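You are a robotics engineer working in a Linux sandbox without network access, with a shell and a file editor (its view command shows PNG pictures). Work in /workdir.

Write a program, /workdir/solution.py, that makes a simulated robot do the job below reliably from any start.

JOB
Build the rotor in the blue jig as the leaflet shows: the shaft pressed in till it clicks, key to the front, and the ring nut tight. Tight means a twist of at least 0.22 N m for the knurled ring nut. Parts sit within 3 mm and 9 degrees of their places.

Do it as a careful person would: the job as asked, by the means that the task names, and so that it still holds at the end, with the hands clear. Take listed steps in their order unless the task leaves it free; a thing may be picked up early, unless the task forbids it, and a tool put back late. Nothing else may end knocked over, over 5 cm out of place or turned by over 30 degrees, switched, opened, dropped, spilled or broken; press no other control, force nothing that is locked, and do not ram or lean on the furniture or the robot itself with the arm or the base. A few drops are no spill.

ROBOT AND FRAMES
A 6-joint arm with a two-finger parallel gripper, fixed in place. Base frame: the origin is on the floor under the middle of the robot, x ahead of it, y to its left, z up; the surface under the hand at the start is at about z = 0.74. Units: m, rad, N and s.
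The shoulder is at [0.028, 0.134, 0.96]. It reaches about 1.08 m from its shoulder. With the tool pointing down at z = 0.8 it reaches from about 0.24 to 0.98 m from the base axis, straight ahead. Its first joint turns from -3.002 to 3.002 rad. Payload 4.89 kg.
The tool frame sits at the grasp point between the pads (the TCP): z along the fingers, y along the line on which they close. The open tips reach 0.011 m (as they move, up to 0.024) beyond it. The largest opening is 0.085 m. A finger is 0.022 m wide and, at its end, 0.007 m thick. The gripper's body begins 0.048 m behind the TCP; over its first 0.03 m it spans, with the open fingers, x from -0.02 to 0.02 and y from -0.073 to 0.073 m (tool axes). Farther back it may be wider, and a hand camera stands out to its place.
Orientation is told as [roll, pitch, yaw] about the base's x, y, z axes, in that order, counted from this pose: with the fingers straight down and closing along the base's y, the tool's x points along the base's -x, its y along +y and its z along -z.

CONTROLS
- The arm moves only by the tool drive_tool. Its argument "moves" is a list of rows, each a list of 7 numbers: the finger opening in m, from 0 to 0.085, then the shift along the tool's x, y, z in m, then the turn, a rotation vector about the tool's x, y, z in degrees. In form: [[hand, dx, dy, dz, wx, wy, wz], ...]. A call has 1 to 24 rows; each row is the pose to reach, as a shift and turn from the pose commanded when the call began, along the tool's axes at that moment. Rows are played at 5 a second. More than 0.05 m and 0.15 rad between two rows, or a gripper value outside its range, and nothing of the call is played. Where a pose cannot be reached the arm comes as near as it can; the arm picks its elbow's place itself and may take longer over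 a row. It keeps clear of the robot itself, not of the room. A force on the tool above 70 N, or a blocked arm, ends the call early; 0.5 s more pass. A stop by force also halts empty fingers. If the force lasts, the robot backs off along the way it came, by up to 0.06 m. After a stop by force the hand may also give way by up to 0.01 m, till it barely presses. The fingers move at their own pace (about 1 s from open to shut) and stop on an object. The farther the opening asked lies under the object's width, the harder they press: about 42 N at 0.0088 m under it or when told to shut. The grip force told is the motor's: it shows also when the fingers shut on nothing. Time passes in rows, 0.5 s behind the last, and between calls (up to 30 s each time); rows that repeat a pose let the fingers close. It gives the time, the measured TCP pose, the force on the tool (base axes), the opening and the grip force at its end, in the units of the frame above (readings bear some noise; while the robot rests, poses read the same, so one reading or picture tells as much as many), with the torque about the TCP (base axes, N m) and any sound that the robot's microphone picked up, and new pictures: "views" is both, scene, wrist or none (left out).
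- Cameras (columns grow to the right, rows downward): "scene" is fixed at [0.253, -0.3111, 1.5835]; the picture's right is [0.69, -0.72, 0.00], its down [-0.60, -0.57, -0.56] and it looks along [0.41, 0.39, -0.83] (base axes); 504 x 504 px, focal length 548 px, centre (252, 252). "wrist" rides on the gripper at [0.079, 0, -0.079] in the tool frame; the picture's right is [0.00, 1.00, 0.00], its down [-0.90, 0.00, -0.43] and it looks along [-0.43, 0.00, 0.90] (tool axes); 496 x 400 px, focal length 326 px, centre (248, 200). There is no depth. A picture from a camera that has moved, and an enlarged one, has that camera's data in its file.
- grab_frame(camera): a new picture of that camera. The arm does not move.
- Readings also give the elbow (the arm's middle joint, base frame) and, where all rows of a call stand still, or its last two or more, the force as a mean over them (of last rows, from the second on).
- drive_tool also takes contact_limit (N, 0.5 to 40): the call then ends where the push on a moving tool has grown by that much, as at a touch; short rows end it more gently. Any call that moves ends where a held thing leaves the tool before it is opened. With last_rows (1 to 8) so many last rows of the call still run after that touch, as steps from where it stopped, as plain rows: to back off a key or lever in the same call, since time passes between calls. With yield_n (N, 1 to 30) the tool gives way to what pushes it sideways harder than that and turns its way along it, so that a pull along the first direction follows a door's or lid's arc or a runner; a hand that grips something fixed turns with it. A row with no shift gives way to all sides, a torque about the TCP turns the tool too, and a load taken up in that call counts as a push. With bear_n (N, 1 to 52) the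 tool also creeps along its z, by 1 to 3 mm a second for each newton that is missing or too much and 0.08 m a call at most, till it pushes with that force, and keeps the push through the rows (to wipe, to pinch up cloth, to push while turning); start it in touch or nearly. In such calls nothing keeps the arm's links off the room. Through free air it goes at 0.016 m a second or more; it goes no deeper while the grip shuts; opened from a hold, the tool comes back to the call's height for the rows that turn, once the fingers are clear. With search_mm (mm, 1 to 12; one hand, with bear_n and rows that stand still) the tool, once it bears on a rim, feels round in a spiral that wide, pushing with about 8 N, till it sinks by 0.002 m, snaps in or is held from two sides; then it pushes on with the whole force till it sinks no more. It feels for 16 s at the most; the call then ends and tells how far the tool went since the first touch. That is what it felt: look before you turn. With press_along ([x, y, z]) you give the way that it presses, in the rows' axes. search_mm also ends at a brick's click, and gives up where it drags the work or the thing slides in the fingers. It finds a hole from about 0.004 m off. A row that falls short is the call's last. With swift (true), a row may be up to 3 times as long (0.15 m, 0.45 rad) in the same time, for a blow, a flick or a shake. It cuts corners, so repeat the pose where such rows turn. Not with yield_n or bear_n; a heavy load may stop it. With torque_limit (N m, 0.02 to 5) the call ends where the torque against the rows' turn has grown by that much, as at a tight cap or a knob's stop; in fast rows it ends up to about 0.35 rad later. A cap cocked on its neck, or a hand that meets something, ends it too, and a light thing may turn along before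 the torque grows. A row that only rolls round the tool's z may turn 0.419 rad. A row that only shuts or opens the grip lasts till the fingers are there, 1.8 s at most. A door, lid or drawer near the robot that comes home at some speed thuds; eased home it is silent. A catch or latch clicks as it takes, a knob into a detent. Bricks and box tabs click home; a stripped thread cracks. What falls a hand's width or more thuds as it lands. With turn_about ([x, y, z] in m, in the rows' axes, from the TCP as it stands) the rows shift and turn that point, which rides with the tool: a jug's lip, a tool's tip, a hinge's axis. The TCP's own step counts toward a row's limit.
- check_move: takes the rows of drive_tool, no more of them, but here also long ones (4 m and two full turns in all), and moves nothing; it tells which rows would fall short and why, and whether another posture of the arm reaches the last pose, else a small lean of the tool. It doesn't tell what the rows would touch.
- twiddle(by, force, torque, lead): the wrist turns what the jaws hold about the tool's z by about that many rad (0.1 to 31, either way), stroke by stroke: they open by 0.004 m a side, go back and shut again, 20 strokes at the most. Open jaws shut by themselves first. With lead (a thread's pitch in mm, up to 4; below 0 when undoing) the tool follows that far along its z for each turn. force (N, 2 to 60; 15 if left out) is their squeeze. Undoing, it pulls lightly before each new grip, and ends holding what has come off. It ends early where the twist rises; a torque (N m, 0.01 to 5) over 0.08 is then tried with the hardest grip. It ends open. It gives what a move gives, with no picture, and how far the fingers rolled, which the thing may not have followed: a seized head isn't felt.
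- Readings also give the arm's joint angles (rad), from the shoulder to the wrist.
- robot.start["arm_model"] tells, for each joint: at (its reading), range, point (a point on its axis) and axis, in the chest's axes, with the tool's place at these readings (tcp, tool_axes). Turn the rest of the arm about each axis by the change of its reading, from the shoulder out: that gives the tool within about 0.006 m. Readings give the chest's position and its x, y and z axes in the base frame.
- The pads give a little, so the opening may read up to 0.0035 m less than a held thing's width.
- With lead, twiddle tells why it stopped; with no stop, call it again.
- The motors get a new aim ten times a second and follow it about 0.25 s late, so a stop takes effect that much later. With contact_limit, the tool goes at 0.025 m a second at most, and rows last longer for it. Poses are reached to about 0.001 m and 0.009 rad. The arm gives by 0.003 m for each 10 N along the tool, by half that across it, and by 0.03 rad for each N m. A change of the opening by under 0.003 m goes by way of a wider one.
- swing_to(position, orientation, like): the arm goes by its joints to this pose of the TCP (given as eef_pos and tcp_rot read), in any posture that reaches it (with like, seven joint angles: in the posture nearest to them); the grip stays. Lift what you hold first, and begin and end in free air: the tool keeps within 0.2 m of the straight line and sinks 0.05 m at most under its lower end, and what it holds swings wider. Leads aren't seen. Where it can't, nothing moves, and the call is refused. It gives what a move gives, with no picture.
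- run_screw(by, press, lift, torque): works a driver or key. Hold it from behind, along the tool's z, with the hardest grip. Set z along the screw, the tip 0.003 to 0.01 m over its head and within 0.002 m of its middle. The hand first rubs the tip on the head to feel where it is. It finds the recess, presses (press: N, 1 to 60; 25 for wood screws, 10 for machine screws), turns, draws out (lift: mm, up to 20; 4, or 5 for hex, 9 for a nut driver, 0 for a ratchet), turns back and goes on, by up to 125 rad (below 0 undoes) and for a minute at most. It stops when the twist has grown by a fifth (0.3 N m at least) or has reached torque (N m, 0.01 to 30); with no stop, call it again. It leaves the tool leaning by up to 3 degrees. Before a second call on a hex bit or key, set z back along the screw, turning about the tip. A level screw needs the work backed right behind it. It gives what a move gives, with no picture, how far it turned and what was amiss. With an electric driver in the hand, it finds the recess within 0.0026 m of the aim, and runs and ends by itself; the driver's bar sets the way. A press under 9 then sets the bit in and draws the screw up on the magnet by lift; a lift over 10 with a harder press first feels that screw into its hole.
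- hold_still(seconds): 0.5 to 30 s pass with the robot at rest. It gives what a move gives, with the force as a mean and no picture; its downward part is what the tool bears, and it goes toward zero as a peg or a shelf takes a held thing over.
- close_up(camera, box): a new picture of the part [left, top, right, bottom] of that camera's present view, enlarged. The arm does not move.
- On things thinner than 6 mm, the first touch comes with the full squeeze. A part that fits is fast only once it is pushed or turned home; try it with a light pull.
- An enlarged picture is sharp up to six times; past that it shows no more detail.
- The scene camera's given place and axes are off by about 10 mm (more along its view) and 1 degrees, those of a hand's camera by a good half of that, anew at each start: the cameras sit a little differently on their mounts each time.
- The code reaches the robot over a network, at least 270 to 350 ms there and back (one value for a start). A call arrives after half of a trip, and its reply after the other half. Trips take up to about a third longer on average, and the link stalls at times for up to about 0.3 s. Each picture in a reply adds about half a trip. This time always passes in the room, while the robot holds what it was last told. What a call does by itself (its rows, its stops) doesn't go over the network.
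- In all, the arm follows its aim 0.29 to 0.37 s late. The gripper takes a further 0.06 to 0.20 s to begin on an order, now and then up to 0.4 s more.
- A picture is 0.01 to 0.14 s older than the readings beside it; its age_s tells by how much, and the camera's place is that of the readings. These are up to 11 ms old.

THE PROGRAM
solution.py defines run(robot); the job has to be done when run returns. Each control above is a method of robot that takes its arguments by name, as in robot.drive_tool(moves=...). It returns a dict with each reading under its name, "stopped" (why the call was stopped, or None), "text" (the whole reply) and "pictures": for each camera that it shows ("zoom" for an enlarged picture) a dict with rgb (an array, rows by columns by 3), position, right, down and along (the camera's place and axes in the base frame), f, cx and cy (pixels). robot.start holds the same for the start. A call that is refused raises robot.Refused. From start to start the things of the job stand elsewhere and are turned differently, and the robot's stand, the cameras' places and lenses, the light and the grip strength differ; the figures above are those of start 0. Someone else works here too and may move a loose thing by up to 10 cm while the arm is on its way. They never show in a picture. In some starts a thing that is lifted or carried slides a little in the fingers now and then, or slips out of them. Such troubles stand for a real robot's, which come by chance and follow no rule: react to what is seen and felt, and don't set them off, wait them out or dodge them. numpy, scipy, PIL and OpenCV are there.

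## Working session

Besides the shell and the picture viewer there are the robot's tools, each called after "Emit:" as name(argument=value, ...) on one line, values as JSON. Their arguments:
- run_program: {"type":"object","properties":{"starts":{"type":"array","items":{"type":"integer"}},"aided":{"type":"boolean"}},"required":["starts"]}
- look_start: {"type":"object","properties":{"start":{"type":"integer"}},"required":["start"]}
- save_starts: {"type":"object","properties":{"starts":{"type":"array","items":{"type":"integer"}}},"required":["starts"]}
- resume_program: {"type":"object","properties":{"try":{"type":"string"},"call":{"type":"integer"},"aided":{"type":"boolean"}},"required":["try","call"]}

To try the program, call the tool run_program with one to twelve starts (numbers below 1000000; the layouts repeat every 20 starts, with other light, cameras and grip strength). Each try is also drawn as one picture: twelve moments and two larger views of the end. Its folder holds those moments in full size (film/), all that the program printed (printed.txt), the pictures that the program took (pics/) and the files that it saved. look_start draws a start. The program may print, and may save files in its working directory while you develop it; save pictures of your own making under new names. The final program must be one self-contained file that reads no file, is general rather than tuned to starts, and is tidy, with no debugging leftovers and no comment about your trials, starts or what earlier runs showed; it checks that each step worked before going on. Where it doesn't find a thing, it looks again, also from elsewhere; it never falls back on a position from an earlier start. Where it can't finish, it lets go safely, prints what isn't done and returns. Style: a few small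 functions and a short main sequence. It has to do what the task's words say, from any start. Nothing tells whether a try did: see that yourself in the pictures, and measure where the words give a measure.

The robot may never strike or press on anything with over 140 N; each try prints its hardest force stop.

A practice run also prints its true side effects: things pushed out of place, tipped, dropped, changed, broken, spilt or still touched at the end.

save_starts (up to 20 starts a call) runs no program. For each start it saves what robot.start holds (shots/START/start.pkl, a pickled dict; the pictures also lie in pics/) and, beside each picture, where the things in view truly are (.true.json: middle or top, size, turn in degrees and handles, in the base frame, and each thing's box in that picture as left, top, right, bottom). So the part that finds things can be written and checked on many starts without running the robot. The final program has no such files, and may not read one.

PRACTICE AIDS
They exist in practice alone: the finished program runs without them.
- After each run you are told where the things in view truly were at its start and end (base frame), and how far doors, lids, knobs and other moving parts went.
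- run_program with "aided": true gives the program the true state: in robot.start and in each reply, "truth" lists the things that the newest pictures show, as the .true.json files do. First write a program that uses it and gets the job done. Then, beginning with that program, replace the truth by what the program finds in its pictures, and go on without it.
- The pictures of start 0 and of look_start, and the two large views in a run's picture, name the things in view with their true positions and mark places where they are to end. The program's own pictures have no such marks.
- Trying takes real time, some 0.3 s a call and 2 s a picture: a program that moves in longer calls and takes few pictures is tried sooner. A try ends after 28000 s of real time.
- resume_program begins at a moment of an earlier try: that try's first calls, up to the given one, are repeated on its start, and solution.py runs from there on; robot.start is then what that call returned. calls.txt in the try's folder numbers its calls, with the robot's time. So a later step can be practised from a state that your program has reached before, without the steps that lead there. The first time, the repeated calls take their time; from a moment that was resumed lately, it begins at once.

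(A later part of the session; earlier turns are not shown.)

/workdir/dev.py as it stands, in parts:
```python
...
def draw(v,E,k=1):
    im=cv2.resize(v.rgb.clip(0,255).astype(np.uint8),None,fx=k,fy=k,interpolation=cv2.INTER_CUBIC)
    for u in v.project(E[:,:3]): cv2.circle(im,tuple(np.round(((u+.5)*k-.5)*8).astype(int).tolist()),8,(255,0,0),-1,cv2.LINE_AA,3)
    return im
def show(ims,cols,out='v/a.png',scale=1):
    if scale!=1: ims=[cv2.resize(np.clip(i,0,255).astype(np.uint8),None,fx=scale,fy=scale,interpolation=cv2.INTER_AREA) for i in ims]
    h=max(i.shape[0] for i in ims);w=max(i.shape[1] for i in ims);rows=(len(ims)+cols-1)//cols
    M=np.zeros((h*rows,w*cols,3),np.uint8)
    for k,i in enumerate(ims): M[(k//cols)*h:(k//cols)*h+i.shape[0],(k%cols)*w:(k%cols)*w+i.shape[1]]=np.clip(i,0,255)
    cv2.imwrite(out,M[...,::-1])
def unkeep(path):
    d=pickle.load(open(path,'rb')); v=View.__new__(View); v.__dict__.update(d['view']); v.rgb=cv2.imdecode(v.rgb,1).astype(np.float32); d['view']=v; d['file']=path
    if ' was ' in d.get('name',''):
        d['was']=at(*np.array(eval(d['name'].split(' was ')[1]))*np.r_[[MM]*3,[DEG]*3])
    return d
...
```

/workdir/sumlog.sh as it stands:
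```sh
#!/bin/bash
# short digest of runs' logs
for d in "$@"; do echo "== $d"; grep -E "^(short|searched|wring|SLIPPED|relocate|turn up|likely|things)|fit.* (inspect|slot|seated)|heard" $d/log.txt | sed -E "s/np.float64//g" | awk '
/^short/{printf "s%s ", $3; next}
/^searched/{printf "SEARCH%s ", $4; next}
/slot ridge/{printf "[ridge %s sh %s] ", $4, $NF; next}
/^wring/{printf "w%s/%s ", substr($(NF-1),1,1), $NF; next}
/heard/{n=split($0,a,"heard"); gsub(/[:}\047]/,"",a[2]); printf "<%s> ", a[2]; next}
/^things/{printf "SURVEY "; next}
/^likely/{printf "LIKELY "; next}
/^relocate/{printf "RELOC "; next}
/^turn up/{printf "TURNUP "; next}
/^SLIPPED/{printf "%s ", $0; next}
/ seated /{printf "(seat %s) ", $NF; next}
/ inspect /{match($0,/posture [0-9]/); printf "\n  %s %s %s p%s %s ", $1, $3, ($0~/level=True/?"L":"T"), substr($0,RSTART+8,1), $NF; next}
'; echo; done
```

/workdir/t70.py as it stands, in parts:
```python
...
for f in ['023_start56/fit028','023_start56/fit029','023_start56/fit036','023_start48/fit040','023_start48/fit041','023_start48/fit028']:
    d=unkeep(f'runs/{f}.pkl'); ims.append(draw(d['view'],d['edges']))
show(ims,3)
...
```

```bash
cd /workdir && ./sumlog.sh runs/024_start*
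```

```text
== runs/024_start57
SURVEY SURVEY SURVEY < snap> s-0.2 (seat 0.96) 
  fit013 end L p0 1.00 RELOC 
  fit014 end L p0 1.00 (seat 0.43) (seat 0.43) SURVEY 
  fit018 end L p0 1.00 s28.0 s-1.6 (seat 0.97) 
  fit023 lamination L p0 0.98 s-2.0 (seat 0.98) 
  fit027 lamination L p0 0.99 s0.5 (seat 0.97) s-1.6 [ridge 6.2 sh 1.00] s13.8 s-1.9 [ridge 5.8 sh 1.00] s-1.1 [ridge 6.2 sh 1.00] s-2.7 [ridge 6.3 sh 1.00] 
  fit048 end L p0 1.00 s0.5 (seat 0.89) 
  fit052 ring L p0 0.97 s10.7 wF/0.03 wF/0.02 wT/-0.18 wT/-0.38 wT/0.41 (seat 0.86) 
  fit056 ball L p0 1.00 s-0.7 (seat 1.00) 
== runs/024_start58
SURVEY SURVEY SURVEY < snap> s0.3 (seat 0.92) 
  fit013 end L p0 1.00 s-1.3 (seat 0.90) 
  fit017 lamination L p0 1.00 s-2.2 (seat 0.98) 
  fit021 lamination L p0 1.00 s0.7 (seat 0.97) s-2.8 [ridge 6.8 sh 1.00] s-1.4 [ridge 7.7 sh 1.00] s-2.2 [ridge 6.1 sh 1.00] s-1.2 [ridge 7.4 sh 1.00] 
  fit041 end L p0 1.00 s0.6 (seat 0.85) 
  fit045 ring L p0 0.96 s10.9 wF/0.07 wF/0.05 wT/-0.42 wT/-0.42 wT/0.41 (seat 0.84) 
  fit049 ball L p0 1.00 s-0.1 (seat 1.00) 
== runs/024_start59
SURVEY SURVEY SURVEY < snap> s-0.0 (seat 0.95) 
  fit013 end L p0 1.00 s-1.6 (seat 0.95) 
  fit017 lamination L p0 1.00 s-2.8 (seat 0.98) 
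  fit021 lamination L p0 1.00 s0.5 (seat 0.93) s-1.1 [ridge 7.6 sh 1.00] s-1.3 [ridge 6.1 sh 1.00] < thud> SLIPPED magnet [ridge 0.7 sh 0.94] SURVEY s-2.0 [ridge 6.3 sh 1.00] SURVEY LIKELY 
  fit040 magnet L p0 0.99 RELOC 
  fit041 magnet L p0 0.00 
  fit042 magnet T p0 0.00 
  fit043 magnet L p0 0.38 
  fit044 magnet T p2 0.45 
  fit045 magnet L p0 0.59 
  fit046 magnet T p2 0.63 
  fit047 magnet L p0 0.51 
  fit048 magnet T p0 0.51 
  fit049 magnet L p0 0.38 
  fit050 magnet T p0 0.38 SURVEY LIKELY 
  fit051 magnet L p0 0.95 RELOC 
  fit052 magnet L p0 0.00 
  fit053 magnet T p0 0.00 
  fit054 magnet L p1 0.41 
  fit055 magnet T p1 0.41 
  fit056 magnet L p0 0.60 
  fit057 magnet T p0 0.60 
  fit058 magnet L p0 0.48 
  fit059 magnet T p2 0.53 
  fit060 magnet L p1 0.35 
  fit061 magnet T p1 0.50 
  fit062 magnet L p2 0.62 
  fit063 magnet T p2 0.62 SURVEY [ridge 0.8 sh 1.00] SURVEY [ridge 0.9 sh 1.00] SURVEY [ridge 0.9 sh 1.00] SURVEY [ridge 0.9 sh 1.00] SURVEY SURVEY [ridge 0.9 sh 1.00] SURVEY [ridge 0.9 sh 1.00] SURVEY [ridge 0.8 sh 1.00] SURVEY [ridge 0.9 sh 1.00] SURVEY [ridge 0.8 sh 1.00] SURVEY SURVEY LIKELY 
  fit095 magnet L p0 0.95 RELOC 
  fit096 magnet L p0 1.00 TURNUP 
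  fit097 magnet L p2 0.83 
  fit098 magnet T p2 0.83 s-2.6 [ridge 5.1 sh 1.00] 
  fit102 end L p0 1.00 s0.4 (seat 0.79) 
  fit106 ring L p0 0.97 s10.8 wF/-0.02 wF/0.01 wT/-0.23 wT/-0.26 wF/0.26 wT/0.37 (seat 0.88) 
  fit110 ball L p0 1.00 s-0.2 (seat 1.00) 
== runs/024_start60
SURVEY SURVEY SURVEY < snap> s0.1 (seat 0.96) 
  fit013 end L p0 1.00 s-0.5 (seat 0.95) 
  fit017 lamination L p0 1.00 s-2.6 (seat 0.98) 
  fit021 lamination L p0 1.00 (seat 0.21) (seat 0.25) SURVEY 
  fit025 lamination L p0 1.00 s0.3 (seat 0.99) s-2.0 [ridge 8.6 sh 1.00] s-2.0 [ridge 6.4 sh 1.00] s-1.5 [ridge 5.4 sh 1.00] s-2.3 [ridge 8.0 sh 1.00] 
  fit045 end L p0 1.00 s0.3 (seat 0.87) 
  fit049 ring L p0 0.96 s10.6 wF/0.01 wF/0.03 wT/-0.11 wT/-0.1 wF/0.18 wF/0.25 wF/0.28 wF/0.35 wF/0.26 wF/0.34 (seat 0.86) 
  fit053 ball L p0 1.00 s-0.5 (seat 1.00) 
== runs/024_start61
SURVEY SURVEY SURVEY SURVEY < snap> s0.2 (seat 0.94) 
  fit013 end L p0 1.00 s-1.8 (seat 0.94) 
  fit017 lamination L p0 0.98 s0.8 (seat 0.96) 
  fit021 lamination L p0 1.00 s0.3 (seat 0.90) s-1.8 [ridge 6.7 sh 1.00] s-3.1 [ridge 4.4 sh 1.00] s-1.4 [ridge 6.2 sh 1.00] s-2.2 [ridge 0.9 sh 0.78] [ridge 6.1 sh 1.00] 
  fit042 end L p0 1.00 s0.4 (seat 0.87) 
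  fit046 ring L p0 0.99 s10.5 wF/0.05 wF/0.0 wT/-0.43 wT/-0.42 wF/0.35 wT/0.44 (seat 0.91) SURVEY LIKELY 
  fit050 ball L p0 1.00 s-0.6 (seat 1.00) 
== runs/024_start62
SURVEY SURVEY SURVEY < snap> s-0.1 (seat 0.96) 
  fit013 end L p0 1.00 s-1.4 (seat 0.92) 
  fit017 lamination L p0 1.00 s-1.5 (seat 0.98) 
  fit021 lamination L p0 1.00 s0.2 (seat 0.94) s-1.6 [ridge 8.4 sh 1.00] s-2.2 [ridge 5.0 sh 1.00] s-2.2 [ridge 6.1 sh 1.00] s-0.9 [ridge 7.6 sh 1.00] 
  fit041 end L p0 1.00 s0.4 (seat 0.79) 
  fit045 ring L p0 0.97 s10.2 wF/-0.01 wF/0.04 wT/-0.14 wT/-0.19 wF/0.18 wF/0.19 wF/0.0 wF/0.14 wF/0.12 wF/0.2 (seat 0.85) 
  fit049 ball L p0 1.00 s-0.3 (seat 1.00) 
== runs/024_start63
SURVEY SURVEY SURVEY < snap> s-0.2 (seat 0.92) 
  fit013 end L p0 1.00 s-3.0 (seat 0.97) 
  fit017 lamination L p0 1.00 s-1.4 (seat 0.96) 
  fit021 lamination L p0 1.00 (seat 0.21) (seat 0.18) SURVEY 
  fit025 lamination L p0 0.33 
  fit026 lamination T p0 0.33 
  fit027 lamination L p0 1.00 s0.2 (seat 0.94) < thud> SLIPPED magnet [ridge 0.8 sh 1.00] SURVEY s-1.9 [ridge 7.1 sh 1.00] [ridge 0.7 sh 1.00] SURVEY [ridge 0.8 sh 1.00] SURVEY s0.4 [ridge 6.0 sh 1.00] [ridge 0.8 sh 1.00] SURVEY [ridge 0.9 sh 1.00] SURVEY [ridge 0.9 sh 1.00] SURVEY < thud> SLIPPED magnet [ridge 0.8 sh 1.00] SURVEY [ridge 0.9 sh 1.00] SURVEY [ridge 0.8 sh 1.00] SURVEY SURVEY LIKELY 
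  fit072 magnet L p0 0.92 RELOC < thud> SLIPPED magnet [ridge 0.8 sh 1.00] SURVEY SURVEY [ridge 0.8 sh 1.00] SURVEY s-1.2 [ridge 7.0 sh 1.00] SURVEY LIKELY 
  fit082 magnet L p0 1.00 TURNUP 
  fit083 magnet L p2 0.84 
  fit084 magnet T p2 0.84 s-3.0 [ridge 6.5 sh 1.00] SURVEY LIKELY 
  fit088 end L p0 1.00 s5.8 s0.2 (seat 0.92) 
  fit093 ring L p0 0.97 s10.5 wF/0.03 wF/0.07 wT/-0.42 wT/-0.39 wT/0.4 (seat 0.86) 
  fit097 ball L p0 1.00 s-0.3 (seat 1.00) 
== runs/024_start64
SURVEY SURVEY SURVEY s0.9 < snap> (seat 0.95) 
  fit013 end L p0 1.00 s27.4 s-1.6 (seat 0.94) 
  fit018 lamination L p0 0.99 s-1.0 (seat 1.00) 
  fit022 lamination L p0 1.00 s0.3 (seat 0.98) s-1.6 [ridge 8.8 sh 1.00] s-1.5 [ridge 7.2 sh 1.00] s-2.1 [ridge 7.3 sh 1.00] s-1.4 [ridge 8.0 sh 1.00] 
  fit042 end L p0 1.00 s0.7 (seat 0.87) 
  fit046 ring L p0 0.97 s11.0 wF/0.01 wF/-0.02 wT/-0.42 wT/-0.32 wF/0.26 wF/0.27 wF/0.3 wF/0.33 wF/0.34 wT/0.4 (seat 0.85) 
  fit050 ball L p0 1.00 s-0.3 (seat 1.00) 
== runs/024_start65
SURVEY SURVEY SURVEY < snap> s0.1 (seat 0.95) 
  fit013 end L p0 1.00 s-1.9 (seat 0.92) 
  fit017 lamination L p0 1.00 s29.6 s-1.8 (seat 0.99) 
  fit022 lamination L p0 1.00 s0.5 (seat 0.98) s-1.5 [ridge 6.9 sh 1.00] s-2.2 [ridge 5.8 sh 1.00] s-2.2 [ridge 6.4 sh 1.00] s-0.8 [ridge 5.1 sh 1.00] 
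  fit042 end L p0 1.00 s0.7 (seat 0.92) 
  fit046 ring L p0 0.98 s10.8 wF/0.01 wF/0.0 wT/-0.39 wT/-0.23 wF/0.23 wF/0.25 wF/0.3 wF/0.26 wF/0.35 wF/0.29 (seat 0.85) SURVEY 
  fit050 ball L p0 1.00 s-0.3 (seat 1.00) 
== runs/024_start70
SURVEY SURVEY SURVEY < snap> s-0.1 (seat 0.94) 
  fit013 end L p0 1.00 s-1.9 (seat 0.92) 
  fit017 lamination L p0 0.32 
  fit018 lamination T p0 0.32 
  fit019 lamination L p0 1.00 s0.2 (seat 0.96) 
  fit023 lamination L p0 0.30 
  fit024 lamination T p0 0.30 
  fit025 lamination L p0 1.00 s0.6 (seat 0.92) s-0.6 [ridge 7.1 sh 1.00] s-1.9 [ridge 1.5 sh 0.50] [ridge 6.0 sh 1.00] s-1.6 [ridge 6.1 sh 1.00] s15.9 s-2.5 [ridge 6.9 sh 1.00] SURVEY 
  fit047 end L p0 1.00 s0.1 (seat 0.71) s0.6 (seat 0.78) 
  fit054 ring L p0 0.98 s11.0 wF/0.02 wF/0.01 wT/-0.35 wT/-0.17 wF/0.32 wF/0.15 wF/0.16 wF/0.14 wF/0.23 wF/0.2 (seat 0.81) 
  fit058 ball L p0 1.00 s-0.5 (seat 1.00) 
== runs/024_start74
SURVEY SURVEY SURVEY < snap> s-0.2 (seat 0.96) 
  fit013 end L p0 1.00 (seat 0.33) (seat 0.33) SURVEY 
  fit017 end L p0 1.00 s-1.9 (seat 0.89) 
  fit021 lamination L p0 0.99 s-2.5 (seat 0.99) 
  fit025 lamination L p0 0.99 s0.2 (seat 0.98) s-1.2 [ridge 7.1 sh 1.00] s-2.0 [ridge 5.8 sh 1.00] s-1.1 [ridge 6.1 sh 1.00] s-1.9 [ridge 7.2 sh 1.00] 
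  fit045 end L p0 1.00 s0.3 (seat 0.82) 
  fit049 ring L p0 0.97 s10.2 wF/0.04 wF/0.03 wT/-0.44 wT/-0.43 wT/0.44 (seat 0.86) 
  fit053 ball L p0 1.00 s-0.5 (seat 1.00) 
== runs/024_start75
SURVEY SURVEY SURVEY < snap> s-0.0 (seat 0.95) 
  fit013 end L p0 1.00 s-1.9 (seat 0.84) 
  fit017 lamination L p0 0.27 
  fit018 lamination T p1 0.34 
  fit019 lamination L p0 0.99 s-2.1 (seat 0.97) 
  fit023 lamination L p1 0.29 
  fit024 lamination T p1 0.36 
  fit025 lamination L p0 1.00 s0.3 (seat 0.97) s-2.4 [ridge 5.7 sh 1.00] s-1.4 [ridge 6.5 sh 1.00] s-2.7 [ridge 5.0 sh 1.00] s-1.9 [ridge 5.7 sh 1.00] SURVEY LIKELY 
  fit045 end L p0 1.00 s0.3 (seat 0.82) 
  fit049 ring L p0 0.98 s10.5 wF/0.02 wF/0.05 wT/-0.11 wT/-0.16 wF/0.3 wF/0.3 wF/0.25 wF/0.24 wF/0.27 wF/0.23 (seat 0.85) 
  fit053 ball L p0 1.00 s-0.7 (seat 1.00) 
```

```bash
cd /workdir && grep -n "fit040" runs/024_start59/log.txt | cut -c1-100; awk '/fit040/{f=1} f{print} /fit042/{exit}' runs/024_start59/log.txt | cut -c1-260; echo ...; awk '/fit051/{f=1} f{print} /fit053/{exit}' runs/024_start59/log.txt | cut -c1-260;  echo ...; awk '/fit063/{f=1} f{print} /fit070/{exit}' runs/024_start59/log.txt | cut -c1-260
```

```text
195:fit040 inspect magnet level=True posture 0 of [0.99, 0.4, 0.46]: [612.8, -205.7, 745.0, 0.0, 0.0
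fit040 inspect magnet level=True posture 0 of [0.99, 0.4, 0.46]: [612.8, -205.7, 745.0, 0.0, 0.0, -121.5] share 0.99
relocate [(np.float64(0.0015), 0.035, '[612.8, -205.7, 764.2, 0.0, -0.0, -31.5]', '[409.1, -109.3, 764.2, 0.0, 0.0, 0.0]')]
   t=378.9 [611.0, -208.7, 945.4, 0.1, 0.1, 50.0] F[-0.2, 0.2, 0.0] M[-0.03, 0.05, -0.02] w=84.7 g=0.1  
   t=383.6 [613.4, -204.6, 944.0, 0.0, 0.2, -31.4] F[-0.2, -0.2, 0.3] M[-0.01, -0.01, -0.02] w=46.6 g=0.0  
   t=390.8 [613.9, -206.8, 789.4, 0.0, 0.2, -31.3] F[0.3, -0.2, -0.5] M[0.03, -0.02, 0.02] w=46.6 g=0.1  
   t=394.3 [612.1, -205.7, 769.5, -0.2, -0.2, -31.8] F[-0.3, -0.7, 0.5] M[0.02, 0.02, 0.01] w=46.6 g=0.1 stopped in row 13: the force on the tool changed by as much as was asked; the commanded po 
   t=396.3 [612.2, -205.6, 769.7, -0.2, -0.2, -31.8] F[0.0, -0.6, 0.2] M[-0.03, 0.0, -0.01] w=0.0 g=25.2  
   t=398.7 [612.1, -205.7, 769.9, -0.2, -0.2, -31.8] F[0.1, -1.0, 0.9] M[0.03, 0.0, 0.01] w=47.2 g=0.0  
   t=400.5 [610.0, -206.4, 914.5, -0.2, -0.3, -31.8] F[-0.4, -0.5, 1.1] M[-0.03, 0.02, 0.0] w=47.2 g=0.0  
   t=403.8 [409.9, -108.9, 914.0, 0.3, 0.3, -50.1] F[0.1, 0.4, 0.0] M[-0.03, -0.04, 0.0] w=85.3 g=0.0  
   t=409.1 [409.2, -108.9, 916.0, -0.2, 0.1, 50.1] F[0.2, 0.5, -0.1] M[-0.01, -0.01, -0.01] w=85.3 g=0.1  
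fit041 inspect magnet level=True posture 0 of [0.0, 0.0, 0.0]: [396.8, -112.9, 745.0, 0.0, 0.0, -112.0] share 0.00
fit042 inspect magnet level=False posture 0 of [0.0, 0.0, 0.0, -0.08, -0.08, -0.08]: [396.8, -112.9, 745.0, 0.0, 0.0, -112.0] share 0.00
...
fit051 inspect magnet level=True posture 0 of [0.95, 0.46, 0.42]: [612.6, -205.7, 745.0, 0.0, 0.0, -121.4] share 0.95
relocate [(np.float64(0.0006), 0.018, '[612.6, -205.7, 765.2, -0.0, -0.0, 58.6]', '[429.1, -89.3, 765.2, 0.0, 0.0, -90.0]')]
   t=521.1 [611.6, -205.8, 944.6, -0.2, 0.0, 49.9] F[0.2, -0.7, -0.4] M[0.02, -0.03, -0.02] w=85.3 g=0.0  
   t=524.1 [613.6, -204.5, 944.6, -0.2, 0.0, 58.6] F[-0.8, 0.1, 0.6] M[0.02, 0.03, 0.01] w=30.1 g=0.0  
   t=531.3 [612.1, -206.3, 790.3, -0.2, 0.0, 58.6] F[0.5, 0.1, 0.2] M[-0.02, 0.01, -0.02] w=30.1 g=0.1  
   t=534.9 [613.5, -205.2, 767.4, 0.1, -0.1, 58.6] F[0.2, -1.5, 3.1] M[-0.08, -0.02, 0.01] w=30.5 g=0.6  
   t=536.8 [613.9, -205.3, 768.8, 0.2, 0.1, 58.6] F[0.3, -1.2, 6.5] M[0.03, -0.07, 0.01] w=0.0 g=21.2  
   t=539.2 [613.8, -205.2, 768.8, 0.4, 0.1, 58.6] F[0.0, 0.2, 0.4] M[0.01, 0.04, -0.02] w=30.1 g=0.0  
   t=541.0 [614.2, -204.4, 914.1, 0.4, 0.1, 58.5] F[0.5, 0.6, 0.2] M[0.03, 0.01, 0.02] w=30.1 g=0.0  
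   t=546.8 [427.6, -89.8, 913.5, 0.0, 0.2, -50.0] F[0.0, -0.3, 0.1] M[-0.01, 0.02, -0.03] w=84.5 g=0.1  
   t=552.1 [429.0, -90.0, 914.7, -0.0, -0.1, 50.0] F[-0.5, 0.2, -0.8] M[0.01, -0.01, 0.0] w=84.5 g=0.1  
fit052 inspect magnet level=True posture 0 of [0.0, 0.0, 0.0]: [438.9, -104.3, 745.0, 0.0, 0.0, 68.0] share 0.00
fit053 inspect magnet level=False posture 0 of [0.0, 0.0, 0.0, -0.08, -0.08, -0.08]: [438.9, -104.3, 745.0, 0.0, 0.0, 68.0] share 0.00
...
fit063 inspect magnet level=False posture 2 of [0.53, 0.48, 0.62, 0.43, 0.48, 0.46]: [523.5, -339.0, 775.0, -0.0, 0.0, 177.1] share 0.62
   t=647.4 [696.5, -413.3, 1075.7, -0.3, 22.5, 3.9] F[0.1, 0.2, -0.2] M[-0.03, -0.02, -0.01] w=84.5 g=0.2  {'out of reach, approached as far as the arm can': 'row 14 (row 14: joint 3 at its end (1 is at the shoulder); short by 0.017 m and 0.07 rad)'}
   t=651.1 [715.2, -137.1, 1075.9, 0.3, 25.0, 0.2] F[0.2, -0.9, 0.3] M[-0.02, -0.01, 0.01] w=84.5 g=0.2  
   t=654.8 [713.6, 140.7, 1075.2, -0.2, 25.0, -0.4] F[0.7, 0.2, -0.4] M[-0.02, 0.01, 0.0] w=84.5 g=0.0  
things 7 [('stand', [661, 64]), ('tray', [640, -308]), ('jig', [574, -107]), ('ring nut', [537, -337]), ('end ring', [550, 42]), ('ball bearing', [475, -229])]
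   t=659.9 [640.2, -309.7, 914.9, 0.0, 0.0, 2.5] F[0.1, -0.1, 0.9] M[-0.01, 0.0, 0.05] w=84.5 g=0.1  
tray stripes 1 min 115 med 213
fit064 find magnet: [636.5, -237.3, 779.0, -0.0, 0.0, 94.2] share 0.70
grip [636.5, -237.3, 789.2, 0.0, 0.0, 92.6] clearance 0.001
   t=666.1 [632.6, -237.2, 815.7, 0.1, -0.1, 92.8] F[0.3, -0.4, 0.2] M[0.01, 0.01, 0.0] w=30.6 g=0.2  
fit065 near magnet: [636.0, -236.5, 779.0, 0.0, 0.0, 90.6] share 0.14
   t=671.6 [565.8, -122.7, 915.1, -0.1, -0.3, 0.1] F[0.8, 0.2, 0.3] M[0.02, -0.02, 0.0] w=30.6 g=0.1  
fit066 slot ridge 0.8 rim [-0.2, 0.1, 0.0, 0.0, 0.0, 0.5]: [564.6, -124.1, 827.8, 0.0, 0.0, -134.3] share 1.00
   t=673.9 [564.7, -124.8, 1076.5, -0.2, 0.0, 0.1] F[-0.3, 0.9, 0.2] M[0.03, 0.01, 0.0] w=30.6 g=0.0  
   t=678.0 [634.5, -420.4, 1074.4, 0.4, 24.9, -0.2] F[-0.1, 0.0, -0.1] M[-0.01, 0.02, 0.0] w=85.2 g=0.0  
   t=681.7 [631.1, -136.1, 1075.8, -0.3, 25.1, 0.0] F[0.7, -0.6, 0.6] M[-0.02, 0.0, 0.04] w=85.2 g=0.1  
   t=685.4 [631.6, 141.5, 1076.7, 0.2, 25.0, 0.3] F[-0.6, -0.3, -0.9] M[0.0, 0.01, 0.0] w=85.2 g=0.1  
things 8 [('jig', [581, -108]), ('stand', [661, 63]), ('ring nut', [537, -336]), ('lamination pack', [551, 42]), ('tray', [638, -308]), ('ball bearing', [475, -230])]
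   t=690.6 [637.3, -309.6, 916.5, -0.0, 0.1, 2.2] F[-0.1, -0.4, -0.6] M[0.01, -0.04, 0.01] w=85.2 g=0.1  
tray stripes 3 min 102 med 216
fit067 find magnet: [638.8, -301.7, 779.0, 0.0, -0.0, 91.2] share 0.69
grip [638.8, -301.7, 789.2, 0.0, 0.0, 92.4] clearance 0.001
   t=697.0 [639.5, -301.2, 814.1, 0.2, 0.1, 92.3] F[-0.5, 0.5, -0.3] M[-0.01, 0.0, -0.03] w=30.6 g=0.0  
fit068 near magnet: [638.7, -305.1, 779.0, -0.0, 0.0, 92.5] share 0.46
   t=702.7 [564.2, -125.7, 915.1, 0.0, -0.4, 0.1] F[0.2, 0.1, -0.1] M[0.01, 0.01, -0.04] w=30.6 g=0.1  
fit069 slot ridge 0.9 rim [0.2, 0.1, 0.0, 0.0, 0.0, 0.5]: [564.3, -124.3, 827.8, 0.0, 0.0, -134.3] share 1.00
   t=705.1 [564.0, -129.0, 1075.7, -0.1, -0.5, 0.1] F[-0.6, 0.0, 0.3] M[0.0, 0.01, -0.04] w=30.6 g=0.0  
   t=709.1 [633.9, -415.1, 1074.9, 0.2, 25.0, 0.2] F[-0.3, -0.4, 0.6] M[-0.01, -0.03, 0.0] w=84.6 g=0.0  
   t=712.8 [633.2, -139.7, 1076.4, 0.1, 25.2, 0.2] F[0.2, 0.4, 0.4] M[-0.03, 0.01, -0.02] w=84.6 g=0.2  
   t=716.6 [634.4, 139.3, 1073.4, -0.1, 25.2, -0.3] F[0.6, 0.2, 0.6] M[-0.02, 0.03, 0.0] w=84.6 g=0.0  
things 9 [('jig', [580, -108]), ('stand', [662, 63]), ('ring nut', [538, -337]), ('tray', [639, -308]), ('lamination pack', [550, 42]), ('ball bearing', [475, -229])]
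   t=721.7 [641.0, -305.9, 916.3, 0.1, -0.3, 2.9] F[-0.5, -1.1, 0.0] M[-0.02, -0.01, -0.01] w=84.6 g=0.1  
tray stripes 3 min 107 med 212
fit070 find magnet: [639.1, -301.0, 779.0, -0.0, -0.0, 94.6] share 0.54
```

```bash
cd /workdir && awk '/fit030/{f=1} f{print} /fit084/{exit}' runs/024_start63/log.txt | grep -v "^   t=" | cut -c1-250
```

```text
fit030 seated lamination pack [0.1, -0.2, 0.3, -0.0, 0.0, 0.1]: [579.4, -9.6, 828.0, -0.0, 0.0, -180.0] share 0.94
tray stripes 4 min 54 med 175
fit031 find magnet: [639.4, -292.3, 779.0, 0.0, 0.0, 89.5] share 1.00
grip [639.4, -292.3, 789.2, 0.0, 0.0, 90.2] clearance 0.001
fit032 near magnet: [639.5, -292.6, 779.0, -0.0, -0.0, 90.0] share 1.00
SLIPPED magnet
fit033 slot ridge 0.8 rim [0.3, 0.1, 0.0, -0.0, -0.0, 0.0]: [594.4, 5.3, 827.8, -0.0, -0.0, 45.1] share 1.00
things 5 [('jig', [581, -8]), ('stand', [661, 163]), ('lamination pack', [564, 147]), ('tray', [643, -223]), ('ball bearing', [414, -290]), ('ring nut', [448, -206])]
tray stripes 4 min 52 med 177
fit034 find magnet: [640.6, -291.1, 779.0, 0.0, 0.0, 89.4] share 0.39
fit035 find magnet: [639.2, -247.3, 779.0, 0.0, 0.0, 89.8] share 0.93
grip [639.2, -247.3, 789.2, 0.0, 0.0, 89.4] clearance 0.001
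fit036 near magnet: [639.6, -247.9, 779.0, 0.0, -0.0, 90.1] share 0.97
fit037 held magnet [-0.0, -0.6, -8.4, 0.3, 5.3, -0.2] was [-0.0, 0.0, -10.2, 0.3, -0.2, -0.2]: [595.7, 5.5, 912.8, 0.4, 5.3, 44.8] share 0.50
fit038 held magnet [-0.0, 0.1, -14.1, 0.3, -0.0, -0.2] was [-0.0, 0.0, -10.2, 0.3, -0.2, -0.2]: [595.3, 6.0, 907.1, 0.3, -0.1, 44.8] share 1.00
at mouth [ 0.3  -0.18 -0.18  2.96]
short by -1.9 [ 0.4  -0.38 21.92  2.96]
fit039 slot ridge 7.1 rim [0.1, 0.1, 0.0, -0.0, -0.0, 0.1]: [594.3, 5.2, 827.8, -0.0, -0.0, 45.1] share 1.00
tray stripes 3 min 59 med 210
fit040 find magnet: [640.1, -291.1, 779.0, 0.0, 0.0, 88.9] share 0.55
grip [640.1, -291.1, 789.2, 0.0, 0.0, -90.6] clearance 0.001
fit041 near magnet: [638.4, -292.2, 779.0, 0.0, -0.0, 89.5] share 0.47
fit042 slot ridge 0.7 rim [-0.1, 0.3, 0.0, 0.0, -0.0, 0.1]: [594.5, -24.3, 827.8, 0.0, -0.0, -44.9] share 1.00
things 6 [('jig', [581, -8]), ('stand', [661, 163]), ('lamination pack', [564, 147]), ('tray', [643, -224]), ('ball bearing', [415, -289]), ('ring nut', [449, -205])]
tray stripes 3 min 55 med 199
fit043 find magnet: [640.5, -291.0, 779.0, 0.0, 0.0, 89.1] share 0.53
grip [640.5, -291.0, 789.2, 0.0, 0.0, -90.1] clearance 0.000
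fit044 near magnet: [638.3, -292.3, 779.0, 0.0, -0.0, 90.7] share 0.58
fit045 slot ridge 0.8 rim [-0.0, 0.2, 0.0, 0.0, -0.0, 0.0]: [594.4, -24.5, 827.8, 0.0, -0.0, -44.9] share 1.00
things 7 [('jig', [581, -7]), ('stand', [662, 163]), ('lamination pack', [564, 147]), ('tray', [643, -224]), ('ball bearing', [414, -289]), ('ring nut', [448, -206])]
tray stripes 3 min 54 med 189
fit046 find magnet: [640.3, -290.9, 779.0, 0.0, 0.0, 88.2] share 0.42
fit047 find magnet: [639.2, -202.4, 779.0, 0.0, -0.0, 90.3] share 1.00
grip [639.2, -202.4, 789.2, 0.0, 0.0, -89.9] clearance 0.001
fit048 near magnet: [639.6, -202.1, 779.0, 0.0, 0.0, 90.0] share 1.00
fit049 held magnet [-0.9, 0.0, -8.7, -0.2, 0.3, -179.7] was [-0.9, 0.0, -8.8, -0.2, 0.1, -179.7]: [594.8, -23.0, 908.6, -0.1, 0.2, 135.1] share 0.98
at mouth [ 0.03 -0.14  0.68  0.83]
short by 0.4 [ 0.98  0.14 19.58  0.83]
fit050 slot ridge 6.0 rim [-0.1, -0.6, 0.0, 0.0, -0.0, -0.7]: [593.9, -24.9, 827.8, 0.0, -0.0, -45.7] share 1.00
tray stripes 2 min 57 med 210
fit051 find magnet: [640.0, -291.0, 779.0, 0.0, 0.0, 88.5] share 0.52
grip [640.0, -291.0, 789.2, 0.0, 0.0, -89.9] clearance 0.001
fit052 near magnet: [639.0, -292.2, 779.0, -0.0, 0.0, 89.4] share 0.46
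fit053 slot ridge 0.8 rim [0.1, -0.1, 0.0, -0.0, 0.0, -0.7]: [564.7, 5.2, 827.8, -0.0, 0.0, 134.3] share 1.00
things 8 [('jig', [581, -8]), ('stand', [662, 162]), ('lamination pack', [564, 147]), ('tray', [643, -223]), ('ball bearing', [414, -289]), ('ring nut', [448, -206])]
tray stripes 2 min 56 med 208
fit054 find magnet: [639.9, -290.8, 779.0, 0.0, 0.0, 88.0] share 0.52
grip [639.9, -290.8, 789.2, 0.0, 0.0, -89.9] clearance 0.000
fit055 near magnet: [638.2, -291.9, 779.0, 0.0, -0.0, 89.6] share 0.50
fit056 slot ridge 0.9 rim [0.2, -0.1, 0.0, -0.0, 0.0, -0.7]: [564.6, 5.2, 827.8, -0.0, 0.0, 134.3] share 1.00
things 9 [('jig', [581, -8]), ('stand', [661, 163]), ('lamination pack', [564, 147]), ('tray', [641, -224]), ('ball bearing', [414, -290]), ('ring nut', [448, -206])]
tray stripes 2 min 55 med 208
fit057 find magnet: [640.3, -291.1, 779.0, 0.0, 0.0, 88.3] share 0.52
grip [640.3, -291.1, 789.2, 0.0, 0.0, -90.2] clearance 0.001
fit058 near magnet: [638.8, -292.5, 779.0, -0.0, 0.0, 89.0] share 0.53
fit059 slot ridge 0.9 rim [0.3, -0.0, 0.0, -0.0, 0.0, -0.7]: [564.5, 5.2, 827.8, -0.0, 0.0, 134.3] share 1.00
things 10 [('jig', [581, -8]), ('stand', [662, 163]), ('lamination pack', [564, 146]), ('tray', [641, -224]), ('ball bearing', [414, -290]), ('ring nut', [448, -206])]
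tray stripes 2 min 61 med 212
fit060 find magnet: [640.3, -291.2, 779.0, 0.0, 0.0, 88.2] share 0.48
fit061 find magnet: [639.5, -157.5, 779.0, 0.0, 0.0, 90.7] share 1.00
grip [639.5, -157.5, 789.2, 0.0, 0.0, -90.0] clearance 0.001
fit062 near magnet: [639.7, -156.9, 779.0, 0.0, 0.0, 90.0] share 1.00
SLIPPED magnet
fit063 slot ridge 0.8 rim [0.5, -0.1, 0.0, -0.0, 0.0, -0.8]: [564.4, 5.4, 827.8, -0.0, 0.0, 134.3] share 1.00
things 11 [('jig', [581, -8]), ('other', [607, -106]), ('lamination pack', [565, 146]), ('stand', [662, 163]), ('tray', [642, -223]), ('ball bearing', [414, -290]), ('ring nut', [448, -206])]
tray stripes 1 min 58 med 206
fit064 find magnet: [640.0, -290.9, 779.0, 0.0, 0.0, 88.1] share 0.55
grip [640.0, -290.9, 789.2, 0.0, 0.0, -89.9] clearance 0.001
fit065 near magnet: [638.5, -292.4, 779.0, 0.0, -0.0, 89.7] share 0.50
fit066 slot ridge 0.9 rim [-0.1, 0.0, 0.0, -0.0, 0.0, -0.7]: [564.7, 5.0, 827.8, -0.0, 0.0, 134.3] share 1.00
things 12 [('jig', [581, -8]), ('other', [607, -105]), ('lamination pack', [564, 147]), ('stand', [662, 163]), ('tray', [642, -224]), ('ball bearing', [414, -289]), ('ring nut', [448, -207])]
tray stripes 1 min 62 med 218
fit067 find magnet: [640.7, -291.0, 779.0, 0.0, 0.0, 87.3] share 0.57
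grip [640.7, -291.0, 789.2, 0.0, 0.0, -90.0] clearance 0.001
fit068 near magnet: [637.9, -292.8, 779.0, 0.0, -0.0, 89.9] share 0.61
fit069 slot ridge 0.8 rim [0.2, -0.1, 0.0, -0.0, 0.0, -0.8]: [564.6, 5.2, 827.8, -0.0, 0.0, 134.3] share 1.00
things 13 [('jig', [581, -8]), ('other', [607, -105]), ('stand', [661, 163]), ('lamination pack', [564, 147]), ('tray', [642, -223]), ('ball bearing', [414, -290]), ('ring nut', [448, -206])]
tray stripes 1 min 58 med 201
fit070 find magnet: [640.3, -291.5, 779.0, -0.0, -0.0, 87.6] share 0.42
things 14 [('jig', [581, -9]), ('other', [608, -105]), ('stand', [662, 163]), ('lamination pack', [565, 147]), ('tray', [641, -224]), ('ball bearing', [415, -291]), ('ring nut', [448, -207])]
tray stripes 1 min 56 med 197
fit071 find magnet: [639.4, -290.9, 779.0, 0.0, 0.0, 88.6] share 0.45
likely [[606.0, -106.0], [646.0, -293.0], [449.0, -208.0], [573.0, 176.0], [663.0, 188.0], [594.0, 147.0], [553.0, 175.0]]
fit072 inspect magnet level=True posture 0 of [0.92, 0.49, 0.4]: [605.8, -108.0, 745.0, -0.0, -0.0, 107.2] share 0.92
relocate [(np.float64(0.0073), 0.018, '[605.8, -108.0, 765.2, -0.0, -0.0, 107.2]', '[429.5, -9.8, 765.2, 0.0, 0.0, -90.0]')]
SLIPPED magnet
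fit073 slot ridge 0.8 rim [0.1, 0.0, 0.0, -0.0, 0.0, -0.8]: [564.6, 5.1, 827.8, -0.0, 0.0, 134.3] share 1.00
things 15 [('jig', [582, -8]), ('lamination pack', [565, 147]), ('stand', [662, 164]), ('tray', [643, -223]), ('other', [432, -12]), ('ball bearing', [415, -290]), ('ring nut', [448, -206])]
tray stripes 1 min 59 med 208
fit074 find magnet: [641.0, -291.6, 779.0, 0.0, 0.0, 88.4] share 0.50
things 16 [('jig', [581, -8]), ('lamination pack', [565, 147]), ('stand', [662, 162]), ('tray', [643, -224]), ('other', [432, -12]), ('ball bearing', [414, -290]), ('ring nut', [448, -207])]
tray stripes 1 min 57 med 209
fit075 find magnet: [640.7, -291.4, 779.0, -0.0, -0.0, 88.0] share 0.52
grip [640.7, -291.4, 789.2, 0.0, 0.0, -90.0] clearance 0.000
fit076 near magnet: [639.5, -292.2, 779.0, 0.0, -0.0, 90.4] share 0.56
fit077 slot ridge 0.8 rim [0.1, 0.0, 0.0, -0.0, 0.0, -0.7]: [564.6, 5.1, 827.8, -0.0, 0.0, 134.3] share 1.00
things 17 [('jig', [581, -8]), ('stand', [662, 163]), ('lamination pack', [564, 146]), ('tray', [641, -223]), ('other', [432, -12]), ('ball bearing', [415, -290]), ('ring nut', [448, -207])]
tray stripes 1 min 56 med 219
fit078 find magnet: [639.9, -295.7, 779.0, -0.0, -0.0, 90.1] share 0.87
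grip [639.9, -295.7, 789.2, 0.0, 0.0, -90.0] clearance 0.001
fit079 near magnet: [640.1, -295.9, 779.0, -0.0, -0.0, 90.0] share 1.00
fit080 held magnet [-0.2, 0.1, -8.4, 0.0, -6.8, 179.9] was [-0.2, 0.0, -8.6, 0.1, -0.1, 179.9]: [566.6, 4.6, 909.4, 0.1, -6.7, 134.9] share 1.00
at mouth [ 0.5   0.57 -0.    3.18]
short by -1.2 [ 0.1   0.57 21.2   3.18]
fit081 slot ridge 7.0 rim [-0.1, 0.2, 0.0, -0.0, 0.0, -0.0]: [564.6, 4.8, 827.8, -0.0, 0.0, 135.0] share 1.00
tray stripes 0 min 119 med 196
things 18 [('jig', [581, -8]), ('stand', [661, 163]), ('lamination pack', [564, 148]), ('tray', [641, -224]), ('other', [433, -12]), ('ball bearing', [414, -290]), ('ring nut', [449, -206])]
tray stripes 0 min 122 med 210
likely [[430.0, -13.0], [454.0, -215.0], [568.0, 177.0], [672.0, 179.0]]
fit082 inspect magnet level=True posture 0 of [1.0, 0.43, 0.38]: [428.3, -13.2, 745.0, -0.0, 0.0, 92.1] share 1.00
turn up [428.8, -26.9, 762.6, 0.0, 60.0, -87.9] [429.5, 10.3, 771.2, -0.0, -30.0, -90.0]
fit083 inspect magnet level=True posture 2 of [0.35, 0.57, 0.84]: [429.2, -10.1, 775.0, -0.0, 0.0, -90.5] share 0.84
fit084 inspect magnet level=False posture 2 of [0.35, 0.57, 0.84, 0.28, 0.0, 0.0]: [429.2, -10.1, 775.0, -0.0, 0.0, -90.5] share 0.84
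```

```bash
cd /workdir && cat > t71.py <<'E'
from dev import *
ims=[]
for f in ['024_start59/fit040','024_start59/side040','024_start59/fit064','024_start59/fit067','024_start59/fit068','024_start59/fit095','024_start63/fit034','024_start63/fit041','024_start63/fit044','024_start63/fit068','024_start63/fit078','024_start63/fit079']:
    d=unkeep(f'runs/{f}.pkl'); im=draw(d['view'],d['edges']); cv2.putText(im,f[-14:],(5,20),0,.6,(255,255,0),2); ims.append(im)
show(ims,3)
E
python3 t71.py; awk '/fit075/{f=1} f{print} /fit078/{exit}' runs/024_start63/log.txt | cut -c1-230;  awk '/fit094/{f=1} f{print} /fit096/{exit}' runs/024_start59/log.txt | cut -c1-230
```

```text
fit075 find magnet: [640.7, -291.4, 779.0, -0.0, -0.0, 88.0] share 0.52
grip [640.7, -291.4, 789.2, 0.0, 0.0, -90.0] clearance 0.000
   t=717.0 [635.8, -287.1, 820.7, -0.1, -0.1, -90.2] F[0.1, 0.4, -0.5] M[-0.01, 0.01, -0.02] w=30.3 g=0.2  
fit076 near magnet: [639.5, -292.2, 779.0, 0.0, -0.0, 90.4] share 0.56
   t=719.7 [638.9, -293.8, 801.5, 0.1, -0.1, -89.7] F[1.2, 0.5, 2.7] M[-0.03, -0.09, 0.01] w=30.7 g=0.9 stopped in row 7: the force on the tool changed by as much as was asked; the commanded pos 
   t=724.5 [560.9, 7.4, 915.1, 0.1, -0.1, 0.4] F[0.5, 0.6, 0.1] M[0.0, 0.0, -0.04] w=30.6 g=0.1  
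fit077 slot ridge 0.8 rim [0.1, 0.0, 0.0, -0.0, 0.0, -0.7]: [564.6, 5.1, 827.8, -0.0, 0.0, 134.3] share 1.00
   t=726.8 [563.3, 8.2, 1075.8, 0.1, -0.2, 0.4] F[0.1, 0.2, 0.4] M[0.0, 0.0, 0.0] w=30.6 g=0.2  
   t=730.5 [635.1, 237.4, 1073.8, 0.2, 25.3, -0.1] F[0.6, 0.3, 0.4] M[0.03, 0.01, 0.03] w=85.1 g=0.1  
   t=734.1 [628.9, -41.1, 1077.5, -0.4, 24.9, -0.1] F[0.0, 0.3, -0.1] M[0.04, 0.01, 0.01] w=85.1 g=0.2  
   t=737.8 [633.1, -318.4, 1074.8, -0.1, 24.9, 0.0] F[0.1, -0.1, -0.2] M[0.03, 0.0, 0.0] w=85.1 g=0.0  
things 17 [('jig', [581, -8]), ('stand', [662, 163]), ('lamination pack', [564, 146]), ('tray', [641, -223]), ('other', [432, -12]), ('ball bearing', [415, -290]), ('ring nut', [448, -207])]
   t=741.7 [641.2, -223.1, 915.3, 0.3, 0.2, -0.2] F[-0.3, -0.1, 0.0] M[0.0, 0.01, -0.04] w=85.1 g=0.0  
tray stripes 1 min 56 med 219
fit078 find magnet: [639.9, -295.7, 779.0, -0.0, -0.0, 90.1] share 0.87
fit094 find magnet: [635.9, -234.5, 779.0, 0.0, -0.0, 93.3] share 0.45
likely [[619.0, -207.0], [552.0, 72.0], [475.0, -226.0], [662.0, 88.0], [541.0, 7.0], [547.0, -345.0], [574.0, 66.0]]
   t=976.0 [619.8, -206.5, 916.5, -0.0, 0.1, -50.0] F[-0.3, 0.4, 0.4] M[0.02, 0.02, -0.02] w=85.2 g=0.0  
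   t=981.3 [618.3, -206.2, 915.5, 0.2, 0.1, 50.1] F[0.2, -0.6, -0.1] M[0.0, -0.02, 0.0] w=85.2 g=0.0  
fit095 inspect magnet level=True posture 0 of [0.95, 0.45, 0.43]: [618.1, -209.1, 745.0, 0.0, -0.0, -121.9] share 0.95
relocate [(np.float64(0.0057), 0.035, '[618.1, -209.1, 764.2, -0.0, -0.0, -31.9]', '[409.1, -109.3, 764.2, 0.0, 0.0, 0.0]')]
   t=983.9 [619.3, -206.1, 945.4, 0.1, 0.1, 50.0] F[0.3, 0.7, 0.0] M[0.01, -0.02, -0.02] w=85.2 g=0.0  
   t=988.7 [617.6, -209.4, 944.1, 0.1, 0.1, -32.0] F[0.1, 0.4, -0.4] M[0.01, -0.02, -0.01] w=47.3 g=0.0  
   t=995.9 [617.3, -209.7, 789.8, -0.1, -0.3, -32.0] F[0.6, 0.6, -0.2] M[0.0, -0.03, 0.0] w=47.3 g=0.0  
   t=999.4 [619.3, -209.1, 763.8, 0.1, 0.2, -31.5] F[0.7, -0.9, 0.4] M[-0.01, 0.0, -0.02] w=47.3 g=0.0  
   t=1001.2 [619.2, -209.1, 764.0, 0.1, 0.2, -31.5] F[0.6, 0.2, -0.2] M[0.0, -0.01, 0.03] w=34.8 g=30.9  
   t=1005.0 [410.0, -107.5, 945.2, 0.0, 0.2, 0.3] F[0.8, -0.3, 0.2] M[0.01, -0.01, -0.01] w=34.8 g=30.8  
   t=1012.4 [411.1, -109.1, 785.4, -0.0, 0.1, 0.3] F[-0.1, 0.6, 1.2] M[0.0, 0.03, 0.03] w=34.8 g=31.3  
   t=1015.8 [409.7, -109.0, 764.1, -0.0, 0.1, 0.3] F[-0.1, -0.6, 1.3] M[0.02, -0.02, -0.01] w=34.8 g=30.7 stopped in row 13: the force on the tool changed by as much as was asked; the commanded po 
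   t=1017.6 [409.7, -109.0, 764.1, -0.0, 0.1, 0.3] F[-0.2, 0.1, 1.1] M[0.01, -0.03, -0.01] w=46.8 g=0.1  
   t=1019.4 [408.7, -109.8, 915.5, -0.1, 0.0, 0.3] F[0.0, -1.6, 0.6] M[0.04, 0.02, -0.01] w=46.8 g=0.0  
   t=1023.4 [409.7, -109.0, 914.2, -0.1, 0.2, -49.9] F[-0.9, 0.4, -0.1] M[0.03, 0.04, -0.01] w=84.9 g=0.1  
   t=1028.7 [409.6, -109.5, 914.7, 0.2, -0.2, 50.0] F[-0.9, 0.7, 0.0] M[0.0, 0.02, 0.0] w=84.9 g=0.1  
fit096 inspect magnet level=True posture 0 of [1.0, 0.43, 0.38]: [408.6, -108.9, 745.0, -0.0, 0.0, 90.5] share 1.00
```

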